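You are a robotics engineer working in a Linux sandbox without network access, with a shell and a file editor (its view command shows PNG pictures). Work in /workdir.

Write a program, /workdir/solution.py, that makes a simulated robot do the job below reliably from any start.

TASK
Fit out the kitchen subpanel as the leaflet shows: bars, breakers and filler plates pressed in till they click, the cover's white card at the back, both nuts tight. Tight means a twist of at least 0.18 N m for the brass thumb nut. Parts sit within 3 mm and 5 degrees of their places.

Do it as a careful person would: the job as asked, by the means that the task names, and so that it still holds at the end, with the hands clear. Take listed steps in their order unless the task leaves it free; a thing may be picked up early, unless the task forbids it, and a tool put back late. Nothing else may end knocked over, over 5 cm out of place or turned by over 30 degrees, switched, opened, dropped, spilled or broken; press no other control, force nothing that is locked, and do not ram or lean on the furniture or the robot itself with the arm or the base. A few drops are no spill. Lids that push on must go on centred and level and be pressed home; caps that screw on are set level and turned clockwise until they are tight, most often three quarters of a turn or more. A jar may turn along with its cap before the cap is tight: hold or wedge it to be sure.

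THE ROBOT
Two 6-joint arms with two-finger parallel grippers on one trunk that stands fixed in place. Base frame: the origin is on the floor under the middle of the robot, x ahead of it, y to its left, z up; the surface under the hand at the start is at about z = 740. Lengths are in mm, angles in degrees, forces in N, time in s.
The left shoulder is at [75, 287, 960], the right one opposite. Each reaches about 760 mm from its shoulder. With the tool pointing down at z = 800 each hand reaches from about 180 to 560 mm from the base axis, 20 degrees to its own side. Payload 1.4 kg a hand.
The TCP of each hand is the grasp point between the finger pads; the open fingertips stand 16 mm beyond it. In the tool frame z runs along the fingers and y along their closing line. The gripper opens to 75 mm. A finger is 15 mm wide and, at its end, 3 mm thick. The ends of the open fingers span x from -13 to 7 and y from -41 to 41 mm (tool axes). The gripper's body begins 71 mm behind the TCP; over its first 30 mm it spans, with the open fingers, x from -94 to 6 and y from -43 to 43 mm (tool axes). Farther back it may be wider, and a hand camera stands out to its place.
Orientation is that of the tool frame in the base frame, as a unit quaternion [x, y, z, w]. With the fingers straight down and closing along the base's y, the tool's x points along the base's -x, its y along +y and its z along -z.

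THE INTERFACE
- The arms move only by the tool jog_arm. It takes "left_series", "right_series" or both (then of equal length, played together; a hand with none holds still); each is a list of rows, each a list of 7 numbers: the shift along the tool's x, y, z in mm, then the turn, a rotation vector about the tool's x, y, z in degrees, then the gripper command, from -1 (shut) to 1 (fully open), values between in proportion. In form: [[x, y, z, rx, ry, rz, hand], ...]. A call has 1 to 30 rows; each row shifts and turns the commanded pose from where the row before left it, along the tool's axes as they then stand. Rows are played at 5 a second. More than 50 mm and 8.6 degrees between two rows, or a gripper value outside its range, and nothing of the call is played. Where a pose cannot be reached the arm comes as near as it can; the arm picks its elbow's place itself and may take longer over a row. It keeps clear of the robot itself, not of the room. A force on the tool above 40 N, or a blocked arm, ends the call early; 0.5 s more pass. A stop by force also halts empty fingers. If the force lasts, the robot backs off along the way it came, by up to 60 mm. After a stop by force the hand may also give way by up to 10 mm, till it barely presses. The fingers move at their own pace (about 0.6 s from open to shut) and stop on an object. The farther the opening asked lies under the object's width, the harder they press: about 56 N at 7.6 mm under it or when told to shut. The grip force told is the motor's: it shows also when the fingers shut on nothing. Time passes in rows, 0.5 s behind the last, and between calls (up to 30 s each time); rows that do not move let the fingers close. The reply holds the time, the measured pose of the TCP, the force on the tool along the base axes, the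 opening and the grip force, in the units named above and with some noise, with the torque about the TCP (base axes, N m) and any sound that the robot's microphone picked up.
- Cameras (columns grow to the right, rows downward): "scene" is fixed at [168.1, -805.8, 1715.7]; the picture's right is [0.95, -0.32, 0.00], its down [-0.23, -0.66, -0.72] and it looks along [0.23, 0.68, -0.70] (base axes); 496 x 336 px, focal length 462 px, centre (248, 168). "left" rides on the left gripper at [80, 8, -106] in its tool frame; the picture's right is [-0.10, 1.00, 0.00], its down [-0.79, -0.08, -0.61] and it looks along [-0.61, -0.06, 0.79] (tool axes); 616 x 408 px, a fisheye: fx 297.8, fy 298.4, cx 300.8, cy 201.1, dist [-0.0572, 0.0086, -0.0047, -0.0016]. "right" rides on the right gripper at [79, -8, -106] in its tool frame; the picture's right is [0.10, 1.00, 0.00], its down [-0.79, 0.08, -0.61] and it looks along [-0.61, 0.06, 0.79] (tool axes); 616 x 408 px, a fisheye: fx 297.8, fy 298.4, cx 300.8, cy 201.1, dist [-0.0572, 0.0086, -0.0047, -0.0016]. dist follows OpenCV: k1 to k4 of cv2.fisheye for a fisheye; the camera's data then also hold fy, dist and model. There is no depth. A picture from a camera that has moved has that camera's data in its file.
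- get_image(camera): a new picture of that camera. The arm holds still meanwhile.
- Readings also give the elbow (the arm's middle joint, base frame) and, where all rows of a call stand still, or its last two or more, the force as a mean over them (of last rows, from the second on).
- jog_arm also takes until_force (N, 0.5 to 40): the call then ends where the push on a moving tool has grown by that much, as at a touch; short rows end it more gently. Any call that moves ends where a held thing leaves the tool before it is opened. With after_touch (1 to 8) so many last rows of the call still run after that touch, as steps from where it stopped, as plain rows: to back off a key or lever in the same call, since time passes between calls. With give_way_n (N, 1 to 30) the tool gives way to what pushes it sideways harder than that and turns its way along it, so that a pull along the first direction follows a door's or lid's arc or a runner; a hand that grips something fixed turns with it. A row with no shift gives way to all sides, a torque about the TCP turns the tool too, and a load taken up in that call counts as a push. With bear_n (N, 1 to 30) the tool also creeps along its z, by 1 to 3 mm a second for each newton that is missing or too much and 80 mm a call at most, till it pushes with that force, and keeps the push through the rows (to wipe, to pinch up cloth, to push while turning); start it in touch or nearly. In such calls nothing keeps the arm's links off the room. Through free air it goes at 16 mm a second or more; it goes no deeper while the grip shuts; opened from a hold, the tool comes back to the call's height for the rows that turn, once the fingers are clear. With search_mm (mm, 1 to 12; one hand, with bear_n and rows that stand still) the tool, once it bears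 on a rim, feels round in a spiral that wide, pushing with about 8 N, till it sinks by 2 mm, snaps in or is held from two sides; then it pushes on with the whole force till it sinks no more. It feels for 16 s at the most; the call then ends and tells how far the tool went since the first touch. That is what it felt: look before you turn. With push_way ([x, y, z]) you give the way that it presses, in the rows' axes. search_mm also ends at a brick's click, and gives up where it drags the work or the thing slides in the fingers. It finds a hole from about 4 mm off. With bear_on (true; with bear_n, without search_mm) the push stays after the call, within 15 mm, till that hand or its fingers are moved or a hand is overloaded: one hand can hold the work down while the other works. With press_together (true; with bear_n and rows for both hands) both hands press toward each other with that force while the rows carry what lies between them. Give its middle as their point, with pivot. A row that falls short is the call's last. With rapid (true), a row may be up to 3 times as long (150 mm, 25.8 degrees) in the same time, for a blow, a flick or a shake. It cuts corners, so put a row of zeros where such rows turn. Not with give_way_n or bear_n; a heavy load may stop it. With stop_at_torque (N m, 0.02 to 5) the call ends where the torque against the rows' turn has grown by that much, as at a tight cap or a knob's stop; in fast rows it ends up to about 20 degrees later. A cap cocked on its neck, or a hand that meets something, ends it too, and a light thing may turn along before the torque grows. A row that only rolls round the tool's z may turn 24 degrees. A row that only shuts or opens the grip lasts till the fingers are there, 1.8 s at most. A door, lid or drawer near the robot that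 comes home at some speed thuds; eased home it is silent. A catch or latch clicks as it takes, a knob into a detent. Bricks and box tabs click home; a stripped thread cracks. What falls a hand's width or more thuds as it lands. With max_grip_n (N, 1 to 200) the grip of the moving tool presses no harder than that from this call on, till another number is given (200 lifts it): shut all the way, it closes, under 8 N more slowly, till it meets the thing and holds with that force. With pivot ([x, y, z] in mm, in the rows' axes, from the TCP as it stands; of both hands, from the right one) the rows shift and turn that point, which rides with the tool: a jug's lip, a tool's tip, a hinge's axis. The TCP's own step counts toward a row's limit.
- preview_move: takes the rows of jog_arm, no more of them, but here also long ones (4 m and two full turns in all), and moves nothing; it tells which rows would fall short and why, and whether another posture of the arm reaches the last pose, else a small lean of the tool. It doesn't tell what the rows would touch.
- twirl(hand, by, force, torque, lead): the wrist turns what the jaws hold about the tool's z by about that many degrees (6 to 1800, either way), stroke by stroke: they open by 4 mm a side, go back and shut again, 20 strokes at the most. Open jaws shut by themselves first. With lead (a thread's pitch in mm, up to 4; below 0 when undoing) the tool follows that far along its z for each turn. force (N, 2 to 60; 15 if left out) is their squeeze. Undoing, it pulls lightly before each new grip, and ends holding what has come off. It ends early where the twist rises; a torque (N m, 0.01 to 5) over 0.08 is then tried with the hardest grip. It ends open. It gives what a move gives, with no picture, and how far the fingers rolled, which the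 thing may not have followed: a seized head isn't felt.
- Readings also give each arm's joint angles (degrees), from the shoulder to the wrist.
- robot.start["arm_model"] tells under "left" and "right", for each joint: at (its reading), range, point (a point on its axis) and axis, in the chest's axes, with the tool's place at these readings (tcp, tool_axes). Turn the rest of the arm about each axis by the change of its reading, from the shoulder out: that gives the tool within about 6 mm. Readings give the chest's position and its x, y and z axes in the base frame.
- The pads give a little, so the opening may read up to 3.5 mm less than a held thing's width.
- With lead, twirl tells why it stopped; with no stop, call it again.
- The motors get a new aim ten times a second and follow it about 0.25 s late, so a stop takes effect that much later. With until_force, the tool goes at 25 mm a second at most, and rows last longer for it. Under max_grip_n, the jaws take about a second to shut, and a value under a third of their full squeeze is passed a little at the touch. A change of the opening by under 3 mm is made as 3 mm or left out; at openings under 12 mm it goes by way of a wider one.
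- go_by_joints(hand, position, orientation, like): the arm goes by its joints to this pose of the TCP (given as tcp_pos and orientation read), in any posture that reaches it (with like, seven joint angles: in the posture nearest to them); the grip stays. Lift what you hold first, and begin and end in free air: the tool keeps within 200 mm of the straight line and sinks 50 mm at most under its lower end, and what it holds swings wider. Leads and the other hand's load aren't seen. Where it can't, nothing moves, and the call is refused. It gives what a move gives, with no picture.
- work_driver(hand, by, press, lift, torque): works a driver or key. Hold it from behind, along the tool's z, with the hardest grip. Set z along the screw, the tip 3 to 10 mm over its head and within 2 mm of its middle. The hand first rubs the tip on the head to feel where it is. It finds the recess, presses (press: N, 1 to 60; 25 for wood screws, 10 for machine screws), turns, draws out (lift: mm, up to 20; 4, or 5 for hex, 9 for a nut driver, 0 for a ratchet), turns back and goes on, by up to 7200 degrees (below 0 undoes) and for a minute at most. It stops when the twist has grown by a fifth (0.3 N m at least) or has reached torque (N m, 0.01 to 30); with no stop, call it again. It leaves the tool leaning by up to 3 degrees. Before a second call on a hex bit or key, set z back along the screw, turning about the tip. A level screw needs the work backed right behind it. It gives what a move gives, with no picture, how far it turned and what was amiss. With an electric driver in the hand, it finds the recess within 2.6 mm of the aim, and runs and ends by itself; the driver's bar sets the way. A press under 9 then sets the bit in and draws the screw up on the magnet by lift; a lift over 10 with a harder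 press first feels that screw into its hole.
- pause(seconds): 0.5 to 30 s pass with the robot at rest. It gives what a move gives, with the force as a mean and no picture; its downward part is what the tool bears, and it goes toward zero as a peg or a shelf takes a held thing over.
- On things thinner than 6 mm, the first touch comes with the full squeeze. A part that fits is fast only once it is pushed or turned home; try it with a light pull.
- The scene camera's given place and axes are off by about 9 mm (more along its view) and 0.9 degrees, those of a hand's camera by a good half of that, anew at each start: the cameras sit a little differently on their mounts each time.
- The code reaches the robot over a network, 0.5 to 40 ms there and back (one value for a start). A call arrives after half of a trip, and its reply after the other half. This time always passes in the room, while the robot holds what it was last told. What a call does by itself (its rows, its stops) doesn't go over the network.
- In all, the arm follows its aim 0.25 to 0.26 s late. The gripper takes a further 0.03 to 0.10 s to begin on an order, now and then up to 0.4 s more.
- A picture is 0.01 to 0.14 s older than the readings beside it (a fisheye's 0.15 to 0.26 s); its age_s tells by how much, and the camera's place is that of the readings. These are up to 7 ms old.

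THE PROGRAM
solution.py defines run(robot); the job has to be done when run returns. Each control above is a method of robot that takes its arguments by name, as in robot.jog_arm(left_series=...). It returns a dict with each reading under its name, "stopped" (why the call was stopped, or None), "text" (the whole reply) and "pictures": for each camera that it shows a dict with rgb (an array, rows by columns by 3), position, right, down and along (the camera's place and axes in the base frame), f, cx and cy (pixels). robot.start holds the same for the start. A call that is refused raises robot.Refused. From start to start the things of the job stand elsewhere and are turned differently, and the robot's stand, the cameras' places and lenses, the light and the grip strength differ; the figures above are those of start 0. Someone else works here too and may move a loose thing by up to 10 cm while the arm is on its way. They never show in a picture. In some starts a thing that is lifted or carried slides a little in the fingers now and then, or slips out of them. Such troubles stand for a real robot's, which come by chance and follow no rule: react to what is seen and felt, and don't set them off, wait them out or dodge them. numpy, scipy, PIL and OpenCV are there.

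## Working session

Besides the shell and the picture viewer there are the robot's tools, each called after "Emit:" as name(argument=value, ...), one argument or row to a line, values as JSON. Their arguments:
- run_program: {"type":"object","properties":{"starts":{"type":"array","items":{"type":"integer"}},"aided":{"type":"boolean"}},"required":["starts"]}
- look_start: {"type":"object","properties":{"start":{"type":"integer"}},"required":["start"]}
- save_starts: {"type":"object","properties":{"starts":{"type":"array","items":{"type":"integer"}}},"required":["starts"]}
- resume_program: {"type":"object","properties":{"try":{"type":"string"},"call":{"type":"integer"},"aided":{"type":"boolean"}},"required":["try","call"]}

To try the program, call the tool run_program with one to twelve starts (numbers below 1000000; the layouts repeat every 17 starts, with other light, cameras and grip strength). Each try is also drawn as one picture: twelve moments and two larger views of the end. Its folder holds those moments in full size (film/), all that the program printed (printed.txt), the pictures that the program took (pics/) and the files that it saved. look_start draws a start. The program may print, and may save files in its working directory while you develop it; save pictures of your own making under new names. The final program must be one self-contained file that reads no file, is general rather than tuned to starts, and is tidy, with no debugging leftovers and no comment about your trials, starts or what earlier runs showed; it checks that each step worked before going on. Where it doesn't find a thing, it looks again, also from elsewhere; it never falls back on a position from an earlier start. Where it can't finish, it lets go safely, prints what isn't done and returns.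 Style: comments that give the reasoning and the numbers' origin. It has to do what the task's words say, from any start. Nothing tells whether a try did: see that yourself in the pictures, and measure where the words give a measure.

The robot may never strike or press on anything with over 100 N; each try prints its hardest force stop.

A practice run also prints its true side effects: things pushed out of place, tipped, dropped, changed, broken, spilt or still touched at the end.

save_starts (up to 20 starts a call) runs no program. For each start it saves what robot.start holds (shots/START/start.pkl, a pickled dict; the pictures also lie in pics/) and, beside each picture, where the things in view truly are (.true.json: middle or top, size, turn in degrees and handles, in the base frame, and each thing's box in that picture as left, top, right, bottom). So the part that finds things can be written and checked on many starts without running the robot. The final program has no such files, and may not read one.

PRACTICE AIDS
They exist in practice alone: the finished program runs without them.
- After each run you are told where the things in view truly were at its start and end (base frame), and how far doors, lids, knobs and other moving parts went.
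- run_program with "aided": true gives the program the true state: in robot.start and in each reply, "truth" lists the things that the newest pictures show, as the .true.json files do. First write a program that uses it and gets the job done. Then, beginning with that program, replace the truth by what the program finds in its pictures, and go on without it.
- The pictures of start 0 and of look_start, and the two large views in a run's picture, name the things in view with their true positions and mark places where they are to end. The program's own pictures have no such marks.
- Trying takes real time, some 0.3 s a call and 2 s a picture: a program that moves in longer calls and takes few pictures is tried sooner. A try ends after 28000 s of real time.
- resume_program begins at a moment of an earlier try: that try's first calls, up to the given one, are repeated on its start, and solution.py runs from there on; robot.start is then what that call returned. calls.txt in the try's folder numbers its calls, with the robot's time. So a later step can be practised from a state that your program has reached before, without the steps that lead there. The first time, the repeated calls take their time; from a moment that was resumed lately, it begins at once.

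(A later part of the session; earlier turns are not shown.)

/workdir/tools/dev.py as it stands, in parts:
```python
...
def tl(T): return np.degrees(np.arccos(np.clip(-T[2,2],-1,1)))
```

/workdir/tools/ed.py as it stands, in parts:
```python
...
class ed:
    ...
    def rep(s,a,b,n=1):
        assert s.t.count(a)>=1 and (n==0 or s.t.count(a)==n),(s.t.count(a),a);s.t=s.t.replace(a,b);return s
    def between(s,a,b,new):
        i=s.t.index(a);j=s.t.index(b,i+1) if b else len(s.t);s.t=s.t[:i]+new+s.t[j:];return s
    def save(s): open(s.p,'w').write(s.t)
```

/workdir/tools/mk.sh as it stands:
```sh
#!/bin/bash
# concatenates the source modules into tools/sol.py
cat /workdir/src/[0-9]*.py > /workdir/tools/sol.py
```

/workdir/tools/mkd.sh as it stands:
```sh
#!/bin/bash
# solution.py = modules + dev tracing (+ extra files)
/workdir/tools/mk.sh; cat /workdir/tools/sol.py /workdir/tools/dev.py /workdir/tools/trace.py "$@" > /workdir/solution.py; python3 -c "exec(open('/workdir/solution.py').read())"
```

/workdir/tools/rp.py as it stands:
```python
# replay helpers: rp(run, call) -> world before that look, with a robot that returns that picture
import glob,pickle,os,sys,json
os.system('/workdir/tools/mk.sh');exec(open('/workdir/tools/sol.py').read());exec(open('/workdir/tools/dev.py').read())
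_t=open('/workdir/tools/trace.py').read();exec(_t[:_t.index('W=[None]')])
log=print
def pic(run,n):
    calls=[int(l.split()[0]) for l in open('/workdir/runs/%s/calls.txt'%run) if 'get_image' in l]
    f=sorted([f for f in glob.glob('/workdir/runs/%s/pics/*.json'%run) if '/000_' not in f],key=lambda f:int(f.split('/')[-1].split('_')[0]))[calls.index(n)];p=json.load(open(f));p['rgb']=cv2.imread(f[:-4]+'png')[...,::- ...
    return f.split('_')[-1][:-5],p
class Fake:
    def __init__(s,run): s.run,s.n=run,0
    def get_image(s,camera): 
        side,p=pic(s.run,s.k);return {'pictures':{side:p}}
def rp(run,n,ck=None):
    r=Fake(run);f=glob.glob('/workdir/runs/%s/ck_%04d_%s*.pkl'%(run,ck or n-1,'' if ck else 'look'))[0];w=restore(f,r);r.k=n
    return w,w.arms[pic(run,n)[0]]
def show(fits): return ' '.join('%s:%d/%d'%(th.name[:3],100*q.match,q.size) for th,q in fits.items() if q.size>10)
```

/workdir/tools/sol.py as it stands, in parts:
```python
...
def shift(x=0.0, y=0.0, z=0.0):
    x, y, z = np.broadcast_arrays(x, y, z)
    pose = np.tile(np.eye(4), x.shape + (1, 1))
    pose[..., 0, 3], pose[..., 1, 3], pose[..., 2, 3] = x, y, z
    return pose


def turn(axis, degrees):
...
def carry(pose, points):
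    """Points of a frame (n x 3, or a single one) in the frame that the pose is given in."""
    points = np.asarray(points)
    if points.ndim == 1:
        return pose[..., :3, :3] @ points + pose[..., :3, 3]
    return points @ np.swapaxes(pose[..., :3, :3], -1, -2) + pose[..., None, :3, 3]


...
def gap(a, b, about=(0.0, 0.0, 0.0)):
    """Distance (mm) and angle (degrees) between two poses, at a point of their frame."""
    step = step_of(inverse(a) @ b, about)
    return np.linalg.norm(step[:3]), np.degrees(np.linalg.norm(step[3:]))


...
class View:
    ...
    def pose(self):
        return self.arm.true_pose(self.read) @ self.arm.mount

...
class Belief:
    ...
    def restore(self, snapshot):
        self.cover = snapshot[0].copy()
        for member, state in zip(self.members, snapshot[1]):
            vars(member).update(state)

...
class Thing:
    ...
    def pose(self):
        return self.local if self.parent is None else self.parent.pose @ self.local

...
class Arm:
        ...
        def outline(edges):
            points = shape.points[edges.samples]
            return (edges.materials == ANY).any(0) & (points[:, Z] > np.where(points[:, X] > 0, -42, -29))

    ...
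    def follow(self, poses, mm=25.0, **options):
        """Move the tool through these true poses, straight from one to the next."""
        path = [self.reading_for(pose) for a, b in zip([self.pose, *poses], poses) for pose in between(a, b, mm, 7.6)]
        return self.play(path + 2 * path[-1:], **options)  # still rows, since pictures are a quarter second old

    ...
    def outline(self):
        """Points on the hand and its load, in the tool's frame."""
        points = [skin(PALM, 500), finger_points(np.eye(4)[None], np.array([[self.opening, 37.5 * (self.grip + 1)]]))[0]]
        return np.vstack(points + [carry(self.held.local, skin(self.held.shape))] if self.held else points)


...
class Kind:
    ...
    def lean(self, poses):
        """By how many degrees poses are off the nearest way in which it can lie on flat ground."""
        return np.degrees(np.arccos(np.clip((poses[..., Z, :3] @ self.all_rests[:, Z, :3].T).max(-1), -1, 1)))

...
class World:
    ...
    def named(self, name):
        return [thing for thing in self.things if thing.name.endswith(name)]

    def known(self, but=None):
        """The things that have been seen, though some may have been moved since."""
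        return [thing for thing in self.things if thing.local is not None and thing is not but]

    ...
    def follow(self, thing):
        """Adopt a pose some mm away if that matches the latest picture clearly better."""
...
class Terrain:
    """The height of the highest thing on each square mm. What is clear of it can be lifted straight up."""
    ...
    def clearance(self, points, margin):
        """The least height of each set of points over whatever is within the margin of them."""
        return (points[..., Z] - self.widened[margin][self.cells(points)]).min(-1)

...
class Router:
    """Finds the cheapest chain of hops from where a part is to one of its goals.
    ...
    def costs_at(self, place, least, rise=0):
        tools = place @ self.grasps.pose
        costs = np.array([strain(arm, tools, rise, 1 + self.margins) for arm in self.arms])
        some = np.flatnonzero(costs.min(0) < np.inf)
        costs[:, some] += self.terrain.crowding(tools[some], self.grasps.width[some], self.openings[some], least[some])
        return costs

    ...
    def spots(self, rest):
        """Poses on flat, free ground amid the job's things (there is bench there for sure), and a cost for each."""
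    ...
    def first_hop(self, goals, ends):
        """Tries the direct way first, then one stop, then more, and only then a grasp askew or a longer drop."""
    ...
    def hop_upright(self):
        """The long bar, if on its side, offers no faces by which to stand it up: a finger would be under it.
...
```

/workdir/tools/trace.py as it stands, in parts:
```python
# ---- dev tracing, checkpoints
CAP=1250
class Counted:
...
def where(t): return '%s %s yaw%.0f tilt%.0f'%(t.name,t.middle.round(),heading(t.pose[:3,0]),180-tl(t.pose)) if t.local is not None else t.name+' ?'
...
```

```bash
cd /workdir; cat src/60_arm.py
```

```text
# ---------------------------------------------------------------------------------------------
# The arms
# ---------------------------------------------------------------------------------------------

# The motors' readings miss the true joint angles by an offset, by play in the gears and by sag under
# gravity; the arm's base and the hand are a little off too. The sizes of these errors come from
# fitting this model to camera poses seen in pictures, which it then gives to 1 mm and 0.2 degrees.
OFFSETS, LOOSE, SAG, BASE, HAND = (slice(6 * k, 6 * k + 6) for k in range(5))
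PLAY = np.array([0.08, 0.07, 0.12, 0.15, 0.15, 0.15])  # degrees
ARM_DOUBT = np.r_[[0.8, 1.0, 1.0, 2.5, 2.0, 3.5], PLAY, [0, 0.05, 0.15, 0.4, 0.4, 0],
                  [9, 6, 7], np.radians([0.4, 1.0, 0]), [0.7, 0.7, 0.7], np.radians([0.3, 0.3, 0])]
USUAL_SAG = (0, 0, 0.1, 0.6, 0.6, 0)  # degrees for each N m
LINK_MASSES = (0.0, 1.2, 1.0, 0.35, 0.35, 0.7)  # kg, rough: they only scale the sag
LINK_MIDDLES = ((0, 0, 0), (0, 0, 132), (122, 0, 30), (0, 0, 0), (0, 0, 0), (-4, 0, -56))
STIFFNESS = np.array([80, 80, 80, 10, 10, 10])  # of the joints, N m to the radian, measured by pushing on the bench
FULL_GRIP, LIGHT_GRIP = 200, 20  # N; what slips from a hard grip is shot across the bench, so parts are carried lightly


class Setback(Exception):
    """A step did not go as planned. The part is then looked at, and planned for, anew."""


class Arm:
    """One arm: its errors as far as they are known, and its moves, given as true poses of the tool."""

    def __init__(self, robot, side, belief):
        self.robot, self.side, self.belief, self.base = robot, side, belief, arm_base(side)
        s = SIDES[side]  # the camera's place in the tool frame, from the robot's description
        axes = [[-0.0975 * s, -0.787, -0.6093], [0.9952, -0.0777 * s, -0.0592 * s], [-0.0008 * s, -0.612, 0.7908]]
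        self.mount = self.given_mount = make_pose(Rotation.from_matrix(axes).as_matrix(), (79.6, 7.9 * s, -105.7))
        self.bench_colour, self.pictures_taken = BENCH_COLOUR.copy(), 0
        self.held, self.taken_at, self.grip, self.clicked = None, None, 1.0, False
        self.errors, self.angles = np.zeros(len(ARM_DOUBT)), None
        self.errors[SAG] = USUAL_SAG
        belief.join(self, np.diag(ARM_DOUBT**2))
        self.take_reading(robot.start)
        self.aim = self.read  # where the last row was meant to end

    # ----- where it truly is

    def torques(self, frames):
        """Gravity's torque on each joint, N m."""
        weights = [(carry(frame, middle), mass) for frame, middle, mass in zip(frames, LINK_MIDDLES, LINK_MASSES)]
        return np.array([
            sum(np.cross(point - frame[:3, 3], (0, 0, -9.81e-3 * mass)) for point, mass in weights[k:]) @ frame[:3, axis]
            for k, (frame, axis) in enumerate(zip(frames, JOINT_AXES))])

    def true_pose(self, read):
        angles, errors = joint_angles(self.base, read), self.errors
        sag = errors[SAG] * self.torques(joint_frames(self.base, angles))
        angles = angles + errors[OFFSETS] + errors[LOOSE] + sag
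        return tool_pose(self.base @ nudge(errors[BASE]), angles) @ nudge(errors[HAND])

    @property
    def pose(self):
        if self.known_pose is None:
            self.known_pose = self.true_pose(self.read)
        return self.known_pose

    def correct(self, step):
        self.errors = self.errors + step
        self.known_pose = None

    def twist_rows(self, about):
        frames = joint_frames(self.base, self.angles + self.errors[OFFSETS])
        joints = np.radians([twist_map(frame, about)[:, 3 + axis] for frame, axis in zip(frames, JOINT_AXES)]).T
        return self.belief.rows(self, np.hstack([
            joints, joints, joints * self.torques(frames), twist_map(self.base, about), twist_map(self.pose, about)]))

    def take_reading(self, reply):
        self.opening = reply[self.side + "_grip_width"]
        self.stand_at(make_pose(Rotation.from_quat(reply[self.side + "_orientation"]).as_matrix(), reply[self.side + "_tcp_pos"]))

    def stand_at(self, read):
        """The play of each joint that has moved is drawn anew, and the model drifts a little."""
        angles = joint_angles(self.base, read)
        moved = np.abs(angles - (angles if self.angles is None else self.angles))
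        keep, noise = np.ones(len(self.errors)), np.zeros(len(self.errors))
        keep[LOOSE] = np.exp(-moved / 2)
        noise[LOOSE], noise[OFFSETS] = PLAY**2 * (1 - keep[LOOSE] ** 2), 0.005**2 * moved
        self.belief.redefine(self, self.belief.rows(self, np.diag(keep)), np.diag(noise))
        self.errors, self.read, self.angles, self.known_pose = self.errors * keep, read, angles, None

    def doubt_more(self):
        self.belief.loosen(self, np.diag(np.isin(np.arange(len(self.errors)), np.r_[LOOSE]) * 0.5**2))

    def recall(self, read):
        """Think the arm back to an earlier reading, or forward to the present one."""
        if gap(self.read, read)[0] > 0.5:
            self.stand_at(read)

    def reading_for(self, pose):
        """What the motors have to read for the tool to be truly at this pose."""
        read = within_reach(self.base, pose @ inverse(self.pose) @ self.read)
        for _ in range(3):
            read = within_reach(self.base, read @ inverse(self.true_pose(read)) @ pose)
        return read

    def motor_angles(self, poses, longest=np.inf):
        """The same as joint angles, roughly (to half a degree) but for many poses at once."""
        return joint_angles(self.base @ nudge(self.errors[BASE]), poses, longest) - self.errors[OFFSETS]

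    def rough_poses(self, angles):
        """The inverse of motor_angles."""
        return tool_pose(self.base @ nudge(self.errors[BASE]), angles + self.errors[OFFSETS])

    def drawn_in(self, pose):
        """The pose, brought so near that the elbow is bent by 25 degrees: a straighter one crawls and sways."""
        return self.rough_poses(self.motor_angles(pose, 504))

    # ----- its camera

    def learn_bench_colour(self, features):
        """The bench fills much of every picture: follow the commonest colour near the last estimate."""
        colour = self.bench_colour
        for _ in range(4):
            bench = features[(np.abs(features - colour) < (0.06, 0.06, 1.0)).all(1)]
            if len(bench) < 1500:
                return
            colour = np.append(np.median(bench[:, :2], 0), np.percentile(bench[:, 2], 60))
        self.pictures_taken += 1
        self.bench_colour += (colour - self.bench_colour) / min(self.pictures_taken, 8)

    def picture(self):
        return View(self.robot.get_image(camera=self.side)["pictures"][self.side], self)

    def find_mount(self, views):
        """The camera sits some 4 mm and 0.3 degrees off its given place; the fingers' outline tells how."""
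        half = views[0].opening / 2
        shape = Shape([(stuff, corners + (0, sign * half, 0)) for sign in (-1, 1) for stuff, corners in finger_solids(sign)], 1.5)
        rows = np.linalg.inv(twist_map(shift(*shape.middle), self.mount[:3, 3]))
        cover = rows @ spread(3.7, 0.3) @ rows.T

        def outline(edges):
            points = shape.points[edges.samples]
            return (edges.materials == ANY).any(0) & (points[:, Z] > np.where(points[:, X] > 0, -42, -29))

        body = Body(shape, inverse(self.given_mount))
        best = max((Fit(view, body, [], cover, outline) for view in views), key=lambda fit: fit.match * fit.size)
        body.pose = body.pose @ nudge(best.step, shape.middle)
        fits = [Fit(view, body, [], cover / 100, outline) for view in views]
        stiffness = np.linalg.inv(cover)
        step = np.linalg.solve(stiffness + sum(fit.information for fit in fits),
                               sum(fit.pull for fit in fits) - stiffness @ best.step)
        self.mount = inverse(body.pose @ nudge(step, shape.middle))
        return best.match

    # ----- its moves

    def play(self, path, start=None, may_stop=False, **options):
        """Play poses, as the motors read them, one to a row if the row's limits allow. Tells whether all were played.

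        Rows are steps of the command. Counted from the present reading, they make up for the arm's lag as well.
        """
        path = [self.read if start is None else start, *path]
        path[1:] = [pose for a, b in zip(path, path[1:]) for pose in between(a, b, 48, 8.4)]
        steps = [step_of(inverse(a) @ b) for a, b in zip(path, path[1:])]
        rows = [[*step[:3].tolist(), *np.degrees(step[3:]).tolist(), self.grip] for step in steps]
        for first in range(0, len(rows), 30):
            try:
                reply = self.robot.jog_arm(**{self.side + "_series": rows[first:first + 30]}, **options)
            except self.robot.Refused as refusal:
                raise Setback(f"a move was refused: {refusal}") from None
            self.take_reading(reply)
            self.aim = self.read if reply["stopped"] else path[min(first + 30, len(rows))]
            for sound in re.findall(r"\b(?:snap|pop)\b", reply["text"]):  # a part clicks in, or is pulled out
                self.clicked = sound == "snap"
            if self.held and self.opening < 4:
                raise Setback(f"the {self.held.name} slipped out of the fingers")
            if reply["stopped"] and not may_stop:
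                raise Setback(reply["stopped"])
            if reply["stopped"]:
                return False
        return True

    def wait(self, rows, **options):
        return self.play([self.aim] * rows, self.aim, True, **options)

    def follow(self, poses, mm=25.0, **options):
        """Move the tool through these true poses, straight from one to the next."""
        path = [self.reading_for(pose) for a, b in zip([self.pose, *poses], poses) for pose in between(a, b, mm, 7.6)]
        return self.play(path + 2 * path[-1:], **options)  # still rows, since pictures are a quarter second old

    def line(self, pose, mm=25.0):
        self.follow([pose], mm)

    def home_in(self, pose, tolerance, tries=3):
        """The soft joints leave the tool up to 5 mm off; each further move takes out most of what is left."""
        for _ in range(tries):
            if np.less(gap(self.pose, pose), (tolerance, 1.5)).all():
                break
            self.line(pose)
        return gap(self.pose, pose)[0]

    def swing_angles(self, poses, mm):
        """Joint angles, row by row, that turn evenly from pose to pose, which stays within reach all the way."""
        rows = [self.angles]
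        for pose in poses:
            start, end = rows[-1], joint_angles(self.base, self.reading_for(pose))
            tools = tool_pose(self.base, np.linspace(start, end, 21))
            largest = np.max([gap(a, b) for a, b in zip(tools, tools[1:])], 0)
            rows += list(np.linspace(start, end, int(20 * max(largest / (mm, mm / 5.6))) + 2)[1:])
        return np.array(rows)

    def set_opening(self, opening, squeeze=FULL_GRIP, wait=True):
        self.grip = float(np.clip(opening / 37.5 - 1, -1, 1))
        # A jolt as the fingers meet or leave a part may stop them once.
        if wait and not any(self.wait(1, max_grip_n=squeeze) for _ in range(2)):
            raise Setback("the fingers are stopped by force")

    def ease(self):
        """Bring the command back to where the tool has got to, so that it bears on nothing."""
        self.play([self.read] * 2, self.aim, True)

    def press(self, force, rock):
        """Push straight down with that force, with the held part or else the fingertips, rocking by so many degrees; then ease off.

        The joints are springs. Each is aimed past its place by the torque that the push asks of it, which
        leaves no force to the side; a command that simply lay deeper would shove the enclosure about.
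        """
        frames = joint_frames(self.base, self.angles)
        about = carry(self.read, carry(self.held.local, self.held.shape.middle) if self.held else (0, 0, FINGER_TIP))
        levers = np.array([twist_map(frame, about)[Z, 3 + axis] for frame, axis in zip(frames, JOINT_AXES)]) / 1000
        shares = np.r_[np.linspace(0.3, 1, 8), np.ones(12 if rock else 3), 0.7, 0.4, 0.15, 0, 0]
        angles = self.angles - np.degrees(np.outer(shares, force * levers / STIFFNESS))
        axes = turn(Z, 45 * np.arange(len(shares)))[:, :3, X] * np.radians(rock) * (shares[:, None] == 1)
        path = nudge(np.c_[0 * axes, axes], about) @ tool_pose(self.base, np.clip(angles, JOINT_LOW, JOINT_HIGH))
        self.play(list(path), self.aim, True, max_grip_n=FULL_GRIP)

    def outline(self):
        """Points on the hand and its load, in the tool's frame."""
        points = [skin(PALM, 500), finger_points(np.eye(4)[None], np.array([[self.opening, 37.5 * (self.grip + 1)]]))[0]]
        return np.vstack(points + [carry(self.held.local, skin(self.held.shape))] if self.held else points)
```

```bash
cd /workdir; cat src/70_world.py; sed -n 30,52p src/90_job.py
```

```text
# ---------------------------------------------------------------------------------------------
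# The work place
# ---------------------------------------------------------------------------------------------


class Kind:
    """A sort of thing: its solids, the colours that give it away, the turns onto its other stable faces,
    the turns round its z that leave it the same, and trim that is seen but that fingers don't feel."""

    def __init__(self, solids, keys, tips=(), sameness=(0,), trim=()):
        self.shape, self.keys, self.sameness = Shape([*solids, *trim]), keys, turn(Z, sameness)
        self.core = Shape(solids) if trim else self.shape
        self.rests = np.array([shift(z=-carry(tip, self.shape.corners)[:, Z].min()) @ tip for tip in (np.eye(4), *tips)])
        self.all_rests = (self.rests[:, None] @ self.sameness).reshape(-1, 4, 4)
        self.large = self.shape.radius > 100
        # Large things lie flat on the bench; small ones may lean on the carrier or on each other.
        self.slack = spread([20, 20, 0.5], [0.1, 0.1, 8]) if self.large else spread(4, 9)
        turns = turn(Z, [180]) if self.large else make_pose(Rotation.create_group("O").as_matrix(), np.zeros((24, 3)))
        self.turns = shift(*self.shape.middle) @ turns @ shift(*-self.shape.middle)

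    def lean(self, poses):
        """By how many degrees poses are off the nearest way in which it can lie on flat ground."""
        return np.degrees(np.arccos(np.clip((poses[..., Z, :3] @ self.all_rests[:, Z, :3].T).max(-1), -1, 1)))

    def alike(self, poses, other):
        """Which of the poses are within a quarter of its size and 25 degrees of another."""
        close = np.linalg.norm(carry(poses, self.shape.middle) - carry(other, self.shape.middle), axis=-1) < self.shape.radius / 2
        traces = np.einsum("...ij,kij->...k", poses[..., :3, :3], (other @ self.sameness)[:, :3, :3])
        return close & (traces.max(-1) > 1 + 2 * np.cos(np.radians(25)))


BREAKERS = {"red": RED, "blue": BLUE, "green": GREEN, "yellow": YELLOW, "black": BLACK}
KINDS = {
    "enclosure": Kind(enclosure_solids(), [GREY]),
    "cover": Kind(cover_solids(), [WHITE]),
    "leaflet": Kind(leaflet_solids(), [WHITE]),
    **{f"{name} breaker": Kind(breaker_solids(colour, 2 if colour == BLACK else 1), [colour],
                               [*turn(Y, [90, -90]), *turn(X, [90, -90])]) for name, colour in BREAKERS.items()},
    "carrier": Kind(carrier_solids(), [PLY]),
    "neutral bar": Kind(bar_solids(WHITE, STEEL, 56), [WHITE, STEEL], turn(X, [90]), (0, 180), bar_screws(56, 8)),
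    "ground bar": Kind(bar_solids(GREEN, COPPER, 40), [GREEN], turn(X, [90]), (0, 180), bar_screws(40, 6)),
    "filler": Kind(filler_solids(), [WHITE], turn(Y, [90, 180]), (0, 180)),
    "nut": Kind(nut_solids(), [BRASS], turn(Y, [53, 90, 180]), np.arange(0, 360, 15)),  # at 53 it rests on collar and head
}
COUNTS = {"red breaker": 2, "blue breaker": 2, "filler": 2, "nut": 2}


GOOD_MATCH = 0.45  # true poses match 0.6 to 0.8 of their edges, chance ones under 0.4
Trial = collections.namedtuple("Trial", "match size belief")


class World:
    """The arms and the things, kept up to date from the pictures."""

    def __init__(self, robot):
        self.robot, self.belief = robot, Belief()
        self.arms = {side: Arm(robot, side, self.belief) for side in SIDES}
        self.things = [Thing(self.belief, name, kind) for name, kind in KINDS.items() for _ in range(COUNTS.get(name, 1))]
        self.lost, self.view = set(self.things), None  # things that have to be looked for; the latest picture
        self.enclosure, self.cover, self.carrier = (self.named(name)[0] for name in ("enclosure", "cover", "carrier"))

    @property
    def panel(self):
        """The enclosure; once the cover is on and hides it, the cover stands for both."""
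        return self.enclosure.root

    def named(self, name):
        return [thing for thing in self.things if thing.name.endswith(name)]

    def known(self, but=None):
        """The things that have been seen, though some may have been moved since."""
        return [thing for thing in self.things if thing.local is not None and thing is not but]

    def found(self, but=None):
        return [thing for thing in self.known(but) if thing.root not in self.lost]

    def evidence(self, thing, views):
        return [Evidence(view, [other for other in self.found(thing) if other.root is not thing], thing.kind) for view in views]

    def fit(self, view, thing, pose, cover):
        camera = inverse(view.pose)
        others = [Body(other.shape, camera @ other.pose) for other in self.known(thing)
                  if other.root not in self.lost or other.root is thing]
        return Fit(view, Body(thing.shape, camera @ pose), others + view.fingers(), cover + spread(0.1, 0.05))

    def take_in(self, view, things=None):
        """Correct the belief by all things that the view shows, the largest in the picture first."""
        view.arm.recall(view.read)
        fits, camera = {}, view.pose[:3, 3]
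        for thing in sorted(things or self.found(), key=lambda t: np.linalg.norm(t.middle - camera) / t.shape.radius):
            self.belief.loosen(thing, spread(0.05, np.degrees(0.05 / thing.shape.radius)))  # the models' own error
            cover, distance = self.belief.doubt(thing.rows_from(view.arm)), np.linalg.norm(thing.middle - camera)
            starts = [(thing.pose, cover)]
            if thing.kind.large and np.sqrt(np.trace(cover[:3, :3])) > distance / 60:
                # With over 5 px of doubt an edge may be taken for its neighbour, so the colours have a say too.
                climbed = climb(self.evidence(thing, [view]), thing.shape, thing.pose, 2 * cover, 1200, 140, 12)
                narrow = np.linalg.inv(np.linalg.inv(cover) + np.linalg.inv(spread(4, 1.5)))
                starts += [(climbed, cover), (climbed, narrow), (thing.pose, narrow)]
            fit, pose = max(((self.fit(view, thing, *start), start[0]) for start in starts), key=lambda pair: pair[0].match)
            fits[thing], start = fit, step_of(inverse(thing.pose) @ pose, thing.shape.middle)
            least = 0.5 if len(starts) > 1 else 0.3 if thing.parent is view.arm else 0.38  # a held part lies in shade
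            if fit.size > 12 and fit.match > least and fit.surprise < 60:
                self.belief.update(thing.rows_from(view.arm), fit.information, fit.pull + fit.information @ start)
        return fits

    def take_bearings(self, view):
        """After a long move the camera may be so far off that one edge is taken for the next. All things at once tell."""
        about, camera = view.pose[:3, 3], inverse(view.pose)
        bodies = {thing: Body(thing.shape, camera @ thing.pose) for thing in self.found()}
        rows = self.enclosure.twist_rows(about) - view.arm.twist_rows(about)
        if np.trace(self.belief.doubt(rows)[:3, :3]) < 1:
            return
        edges = {thing: Edges(view, body, [other for other in bodies.values() if other is not body] + view.fingers(), 120)
                 for thing, body in bodies.items() if thing.root.parent is None}
        edges = {thing: some for thing, some in edges.items() if len(some.trust)}
        if sum(some.trust.sum() for some in edges.values()) > 40:
            jacobian = np.vstack([some.jacobian @ np.linalg.inv(thing.twist_map(about)) for thing, some in edges.items()])
            trust, scans = np.hstack([some.trust for some in edges.values()]), [some.scan(24) for some in edges.values()]
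            step = search_step(jacobian, trust, scans[0][0], np.vstack([scan[1] for scan in scans]), 3 * self.belief.doubt(rows))
            information = jacobian.T @ (jacobian * trust[:, None]) * 4 / trust.sum()  # it counts as four points good to a pixel
            self.belief.update(rows, information, information @ step)

    def glance(self, arm):
        """Take a picture in; gives the fit of each thing."""
        view, held = arm.picture(), arm.held
        self.view = view
        self.take_bearings(view)
        if held:
            # Every picture shows a held part from the same side and so has the same small bias, which must not add up.
            if held.as_gripped is not None:
                held.put(held.as_gripped, arm, held.sliding(0.9))
            if self.follow(held):
                held.as_gripped = None
        fits = self.take_in(view)
        if held and held.as_gripped is None:
            held.as_gripped = held.local
        return fits

    def look(self, arm, reach=280):
        """Glance. Of the things within reach, follow those that have shifted and note those that are gone."""
        before, fits = self.belief.snapshot(), self.glance(arm)
        resting = [fit for thing, fit in fits.items() if thing.root.parent is None]
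        if sum(fit.size * (fit.match - 0.4) for fit in resting) < -2:
            # When nothing fits, the camera is at fault: the arm still swayed, or it is farther off than usual.
            self.belief.restore(before)
            arm.wait(3)
            arm.doubt_more()
            fits = self.glance(arm)
        view = self.view
        for thing in self.known():
            if thing.parent is None and np.linalg.norm(thing.middle - view.pose[:3, 3]) < reach + thing.shape.radius / 2:
                fit = fits.get(thing) or self.fit(view, thing, thing.pose, thing.sliding(0.5))
                if fit.size > 20 and fit.match < 0.45 and self.follow(thing):
                    fits.update(self.take_in(view, [other for other in self.known() if other.root is thing]))
                    fit = fits[thing]
                if fit.size > 20 and fit.match < (0.15 if thing is self.carrier else 0.3):  # plywood on wood hardly shows
                    self.lost.add(thing)
                elif fit.size > 20 and fit.match > 0.55:
                    self.lost.discard(thing)
        return fits

    def follow(self, thing):
        """Adopt a pose some mm away if that matches the latest picture clearly better."""
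        tight, poses, lead = self.fit(self.view, thing, thing.pose, thing.sliding(0.8)), [thing.pose], 0.08
        if thing.parent is self.view.arm:  # it may have slid between the pads by the 5 mm from one of its edges to the next
            slides = shift([4, -4, 0, 0], 0, [0, 0, 4, -4])
            poses, lead = [thing.pose, *thing.parent.pose @ slides @ thing.local], 0.04
        fits = [(self.fit(self.view, thing, pose, thing.sliding(4 if pose is poses[0] else 1.5)), pose) for pose in poses]
        wide, pose = max(fits, key=lambda pair: pair[0].match * (pair[0].size > tight.size / 2))
        if wide.match < max(tight.match + lead + 4 / (wide.size + 1), 0.42 + lead) or wide.size <= tight.size / 2:
            return False
        thing.correct(step_of(inverse(thing.pose) @ pose @ nudge(wide.step, thing.shape.middle), thing.shape.middle))
        self.belief.loosen(thing, thing.sliding(2))
        return True

    def trial(self, thing, pose, views, wide):
        """Suppose a thing to be at a pose and take in the views: how well its edges match, and the belief after that."""
        before, present = self.belief.snapshot(), [(arm, arm.read) for arm in self.arms.values()]
        thing.put(pose if thing.parent is None else inverse(thing.parent.pose) @ pose, thing.parent, wide)
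        fits = [self.take_in(view, [thing])[thing] for view in views]
        for arm, read in present:
            arm.recall(read)
        after = self.belief.snapshot()
        self.belief.restore(before)
        size = sum(fit.size for fit in fits)
        return Trial(sum(fit.match * fit.size for fit in fits) / (size + 20), size, after)

    def choose(self, thing, options, views, wide):
        """Adopt the pose whose edges match best, with some regard for its colours' gain, if it matches well enough."""
        trials = [self.trial(thing, pose, views, wide) for pose, _ in options]
        most = max(gain for _, gain in options)
        merits = [trial.match + gain / most + 0.04 * (pose[Z, Z] > 0.95) for trial, (pose, gain) in zip(trials, options)]
        best = trials[np.argmax(merits)]
        if most <= 0 or best.match < GOOD_MATCH:
            return False
        self.belief.restore(best.belief)
        self.lost.discard(thing)
        thing.as_gripped = None
        self.settle(thing)
        return True

    def ground(self, thing):
        """The height of what lies under a thing's middle."""
        depth = cast(thing.middle, np.array([[0, 0, -1.0]]), [other for other in self.found() if other.root is not thing])[0]
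        return max(thing.middle[Z] - depth[0], TABLE)

    def settle(self, thing):
        """If a loose thing seems to lie flat on what is under it, or on the carrier's board, then it does so exactly."""
        doubt, rest = np.diag(self.belief.doubt(thing.twist_rows(thing.middle))) ** 0.5, thing.nearest_rest()
        lean = np.abs(thing.pose[:2, :3] @ rest[Z, :3]) / (3 * doubt[[4, 3]] + 1.3 / thing.shape.radius)
        for floor in (self.ground(thing), TABLE + BOARD) if thing.parent is None and lean.max() < 1 else ():
            if abs(floor + carry(rest, thing.shape.middle)[Z] - thing.middle[Z]) < 3 * doubt[Z] + 2:
                return thing.lay(rest, floor)

    def locate(self, thing, views, floors=(TABLE, TABLE + BOARD)):
        """Find a thing anywhere in these views."""
        kind, evidence = thing.kind, self.evidence(thing, views)
        if kind.large:
            floors = [TABLE + RIM * (thing is self.panel is self.cover)]
        poses = np.vstack([guesses(evidence, kind, key, floors) for key in kind.keys])
        for _ in range(3):
            if not len(poses):
                break
            options = candidates(evidence, kind, poses)
            if kind.large and thing.local is not None:  # it looks much the same either way round, but a shove doesn't turn it so
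                options = [(pose if pose[:3, X] @ thing.pose[:3, X] > 0 else pose @ kind.turns[0], gain) for pose, gain in options]
            near = [piece.view for piece in nearest_views(evidence, kind.shape, options[0][0], 7)]
            if self.choose(thing, options, near, kind.slack / 4):
                return True
            middle = carry(options[0][0], kind.shape.middle)
            poses = poses[np.linalg.norm(carry(poses, kind.shape.middle) - middle, axis=1) > kind.shape.radius]
        return False

    def reconsider(self, thing):
        """Seen from close by, is it perhaps turned otherwise than was thought? Edges and colours must both say so."""
        kind, pose, views = thing.kind, thing.pose, [self.view]
        evidence = self.evidence(thing, views)
        options = candidates(evidence, kind, np.array([pose, *pose @ kind.turns]))
        gain = ranked(evidence, kind, [pose], 1200)[1][0]
        kept = self.trial(thing, pose, views, thing.sliding(0.8) + spread(0.3, 0.3))
        rivals = [self.trial(thing, rival, views, kind.slack / 16) for rival, more in options
                  if more > gain + abs(gain) / 10 and (kept.match < GOOD_MATCH or not kind.alike(rival, pose))]
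        best = max(rivals, key=lambda trial: trial.match, default=kept)
        lead = 0.05 if thing.as_gripped is None else 0.15  # what a hand has carried is known well
        if best.match > max(kept.match + lead, GOOD_MATCH) and best.size > kept.size / 2:
            self.belief.restore(best.belief)
            self.lost.discard(thing)

    def locate_first(self, views):
        """Find the enclosure while the cameras may still be 5 degrees off, so that no two views agree on its place."""
        thing, options = self.enclosure, []
        for view in views:
            evidence = self.evidence(thing, [view])
            poses = guesses(evidence, thing.kind, GREY, [TABLE])
            if len(poses):
                options.append((*candidates(evidence, thing.kind, poses)[0], view))
        trials, doubts = [], self.belief.cover.copy()
        for pose, _, first in sorted(options, key=lambda option: -option[1])[:3]:
            views = sorted(views, key=lambda view: np.abs(view.angles - first.angles).sum() + 999 * (view.arm is not first.arm))
            trials.append((self.trial(thing, pose, views, 2 * thing.kind.slack), views))
        best, views = max(trials, key=lambda pair: pair[0].match)
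        # Once more from the best estimates but with the first doubts, so that no early mistake lingers.
        self.belief.restore((doubts, best.belief[1]))
        best = self.trial(thing, shift(*thing.pose[:2, 3], TABLE) @ turn(Z, heading(thing.pose[:3, X])), views, 2 * thing.kind.slack)
        if best.match > GOOD_MATCH:
            self.belief.restore(best.belief)
            self.lost.discard(thing)

    def locate_carrier(self, views):
        """The carrier is hardly told from the bench by colour, but the breakers that stand on it mark its cells."""
        standing = [thing.pose for thing in self.named("breaker") if thing not in self.lost and thing.pose[Z, Z] > 0.97]
        options = []
        for pose, cell, way in itertools.product(standing, CELLS, (90, -90)):
            pose = shift(*pose[:2, 3], TABLE) @ turn(Z, heading(pose[:3, X]) + way) @ shift(*-cell)
            apart = np.linalg.norm(carry(inverse(pose), np.array(standing)[:, :3, 3])[:, None, :2] - CELLS, axis=2)
            options.append((pose, 20 + np.exp(-((apart.min(1) / 8) ** 2)).sum()))
        options.sort(key=lambda option: -option[1])
        options = [(pose, gain) for k, (pose, gain) in enumerate(options)
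                   if gain > options[0][1] - 1.2 and all(gap(pose, other)[0] > 15 for other, _ in options[:k])]
        return bool(options) and self.choose(self.carrier, options[:8], views, spread([5, 5, 0.3], [0.05, 0.05, 1.5]))


    def offset(self, thing, place):
        """How far a part's foot is at the most to the side of its place in the enclosure, and how high its middle is over it."""
        foot = np.vstack([thing.shape.middle, thing.shape.corners[thing.shape.corners[:, Z] < 0.5]])
        off = carry(inverse(self.enclosure.pose) @ thing.pose, foot) - carry(place, foot)
        return np.linalg.norm(off[1:, :2], axis=1).max(), off[0, Z]

    def over(self, arm, place, height, aside=0):
        """The tool's pose that holds the part so high over its place."""
        return self.enclosure.pose @ shift(aside, 0, height) @ place @ inverse(arm.held.local)

    def line_up(self, arm, place, hover):
        """Come down in stairs, correcting at each: friction lets a small move land true only while the arm keeps sinking."""
        for slack in np.linspace(1.3, 2.4, 12):  # the parts' lead-ins take 2 mm
            height = self.offset(arm.held, place)[1]
            if height < hover + 1:
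                height = hover + 22
                arm.line(self.over(arm, place, height))
            height = np.clip(height - 4, hover - 1, hover + 9)
            arm.line(self.over(arm, place, height))
            self.check(arm, self.panel)
            aside, height = self.offset(arm.held, place)
            # The cover's holes have no lead-in, so it mustn't drift on the last stretch.
            if aside < slack and (height < hover + 2.5 or arm.held is not self.cover):
```

```bash
cd /workdir/tools; python3 - <<'E'
from ed import ed
ed('80').between("        for (spot, fee), k, slope in itertools.product(","        hop = self.first_hop(np.array(goals), ends)",'''        for (spot, fee), k, slope, fall in itertools.product(zip(spots[:150], fees), (-1, 1), (27, 33), (0, 22)):
            goals.append(spot @ shift(k * end, 0, 1) @ turn(Y, k * slope) @ shift(-k * end))
            # The hand then opens to 50 mm and sinks till its lower finger is down, or nearly: that end may fall a little.
            sinks = 2 * end * np.sin(np.radians(slope)) - 25 - fall
            costs = self.costs_at(shift(z=-sinks) @ goals[-1], self.margins, sinks)
            ends.append(np.where(by_tab, costs + fee + slope / 30 + fall / 30, np.inf))
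''').save()
ed('85').between("        arm.follow([flat @ shift(*tip + (raised * back","    def set_down",'''        tools = np.array([flat @ shift(*tip + (raised * back, 0, 4)) @ turn(Y, -slope - raised * tipped) @ hand
                          for back, tipped in ((0, 0), (22, 25))])
        room = Terrain(self.known(thing)).clearance(carry(tools, arm.outline()), Terrain.TIGHT)
        arm.follow(list(shift(z=np.maximum(-room, 0)) @ tools), 10)

''').save()
E
cat > /tmp/q.py <<'E'
exec(open('rp.py').read())
w=restore(glob.glob('/workdir/runs/029_start14/ck_0030_neutralbar.pkl')[0],None);th=w.named('neutral bar')[0]
for n in range(4):
    t0=time.time();r=Router(w,th,collections.Counter());h=r.hop_upright()
    if not h: print(None);break
    print(h.arm.side,h.family,tl(th.pose@h.approach),tl(h.target@h.grasp),gap(h.grasp,h.approach),h.target[:3,3],th.kind.lean(h.target),time.time()-t0)
    th.local=h.target
    if th.kind.lean(h.target)>20: break
E
time python3 /tmp/q.py; cat ed.py
```

```text
left 3 49.39120819526375 69.64859949569893 (np.float64(3.812388780735977), np.float64(12.880699608291334)) [543.3 476.6 769.6] 26.999999999999996 8.471017122268677
# tiny edit helper: ed(file).rep(old,new).between(start,end,new).save()
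class ed:
    def __init__(s,n):
        import glob;s.p=glob.glob('/workdir/src/%s*.py'%n)[0] if n[0].isdigit() else '/workdir/tools/'+n;s.t=open(s.p).read()
    def rep(s,a,b,n=1):
        assert s.t.count(a)>=1 and (n==0 or s.t.count(a)==n),(s.t.count(a),a);s.t=s.t.replace(a,b);return s
    def between(s,a,b,new):
        i=s.t.index(a);j=s.t.index(b,i+1) if b else len(s.t);s.t=s.t[:i]+new+s.t[j:];return s
    def save(s): open(s.p,'w').write(s.t)
real	0m8.937s
user	0m10.027s
sys	0m0.186s
```

```bash
cd /workdir/tools; python3 - <<'E'
from ed import ed
ed('80').rep("costs + fee + slope / 30 + fall / 30","costs + fee + (slope - 27 + fall) / 40").save()
E
time python3 /tmp/q.py
```

```text
left 2 30.40508358584409 29.999999999999993 (np.float64(1.2223515808162466e-16), np.float64(0.0)) [431.1 676.2 751.1] 0.0 6.58675479888916
left 3 40.00000000000001 69.50734981761133 (np.float64(0.0), np.float64(0.0)) [595.3 487.1 775.3] 32.99999999999999 6.158471345901489
real	0m13.127s
user	0m13.796s
sys	0m0.072s
```

```bash
cd /workdir; sed -i 's/^CAP=1250/CAP=1800/' tools/trace.py; tools/mkd.sh; cp -r src src_bak5; df -h /workdir | tail -1; du -sh runs
```

```text
/dev/vda        252G  6.6G   75G   9% /
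4.9G	runs
```

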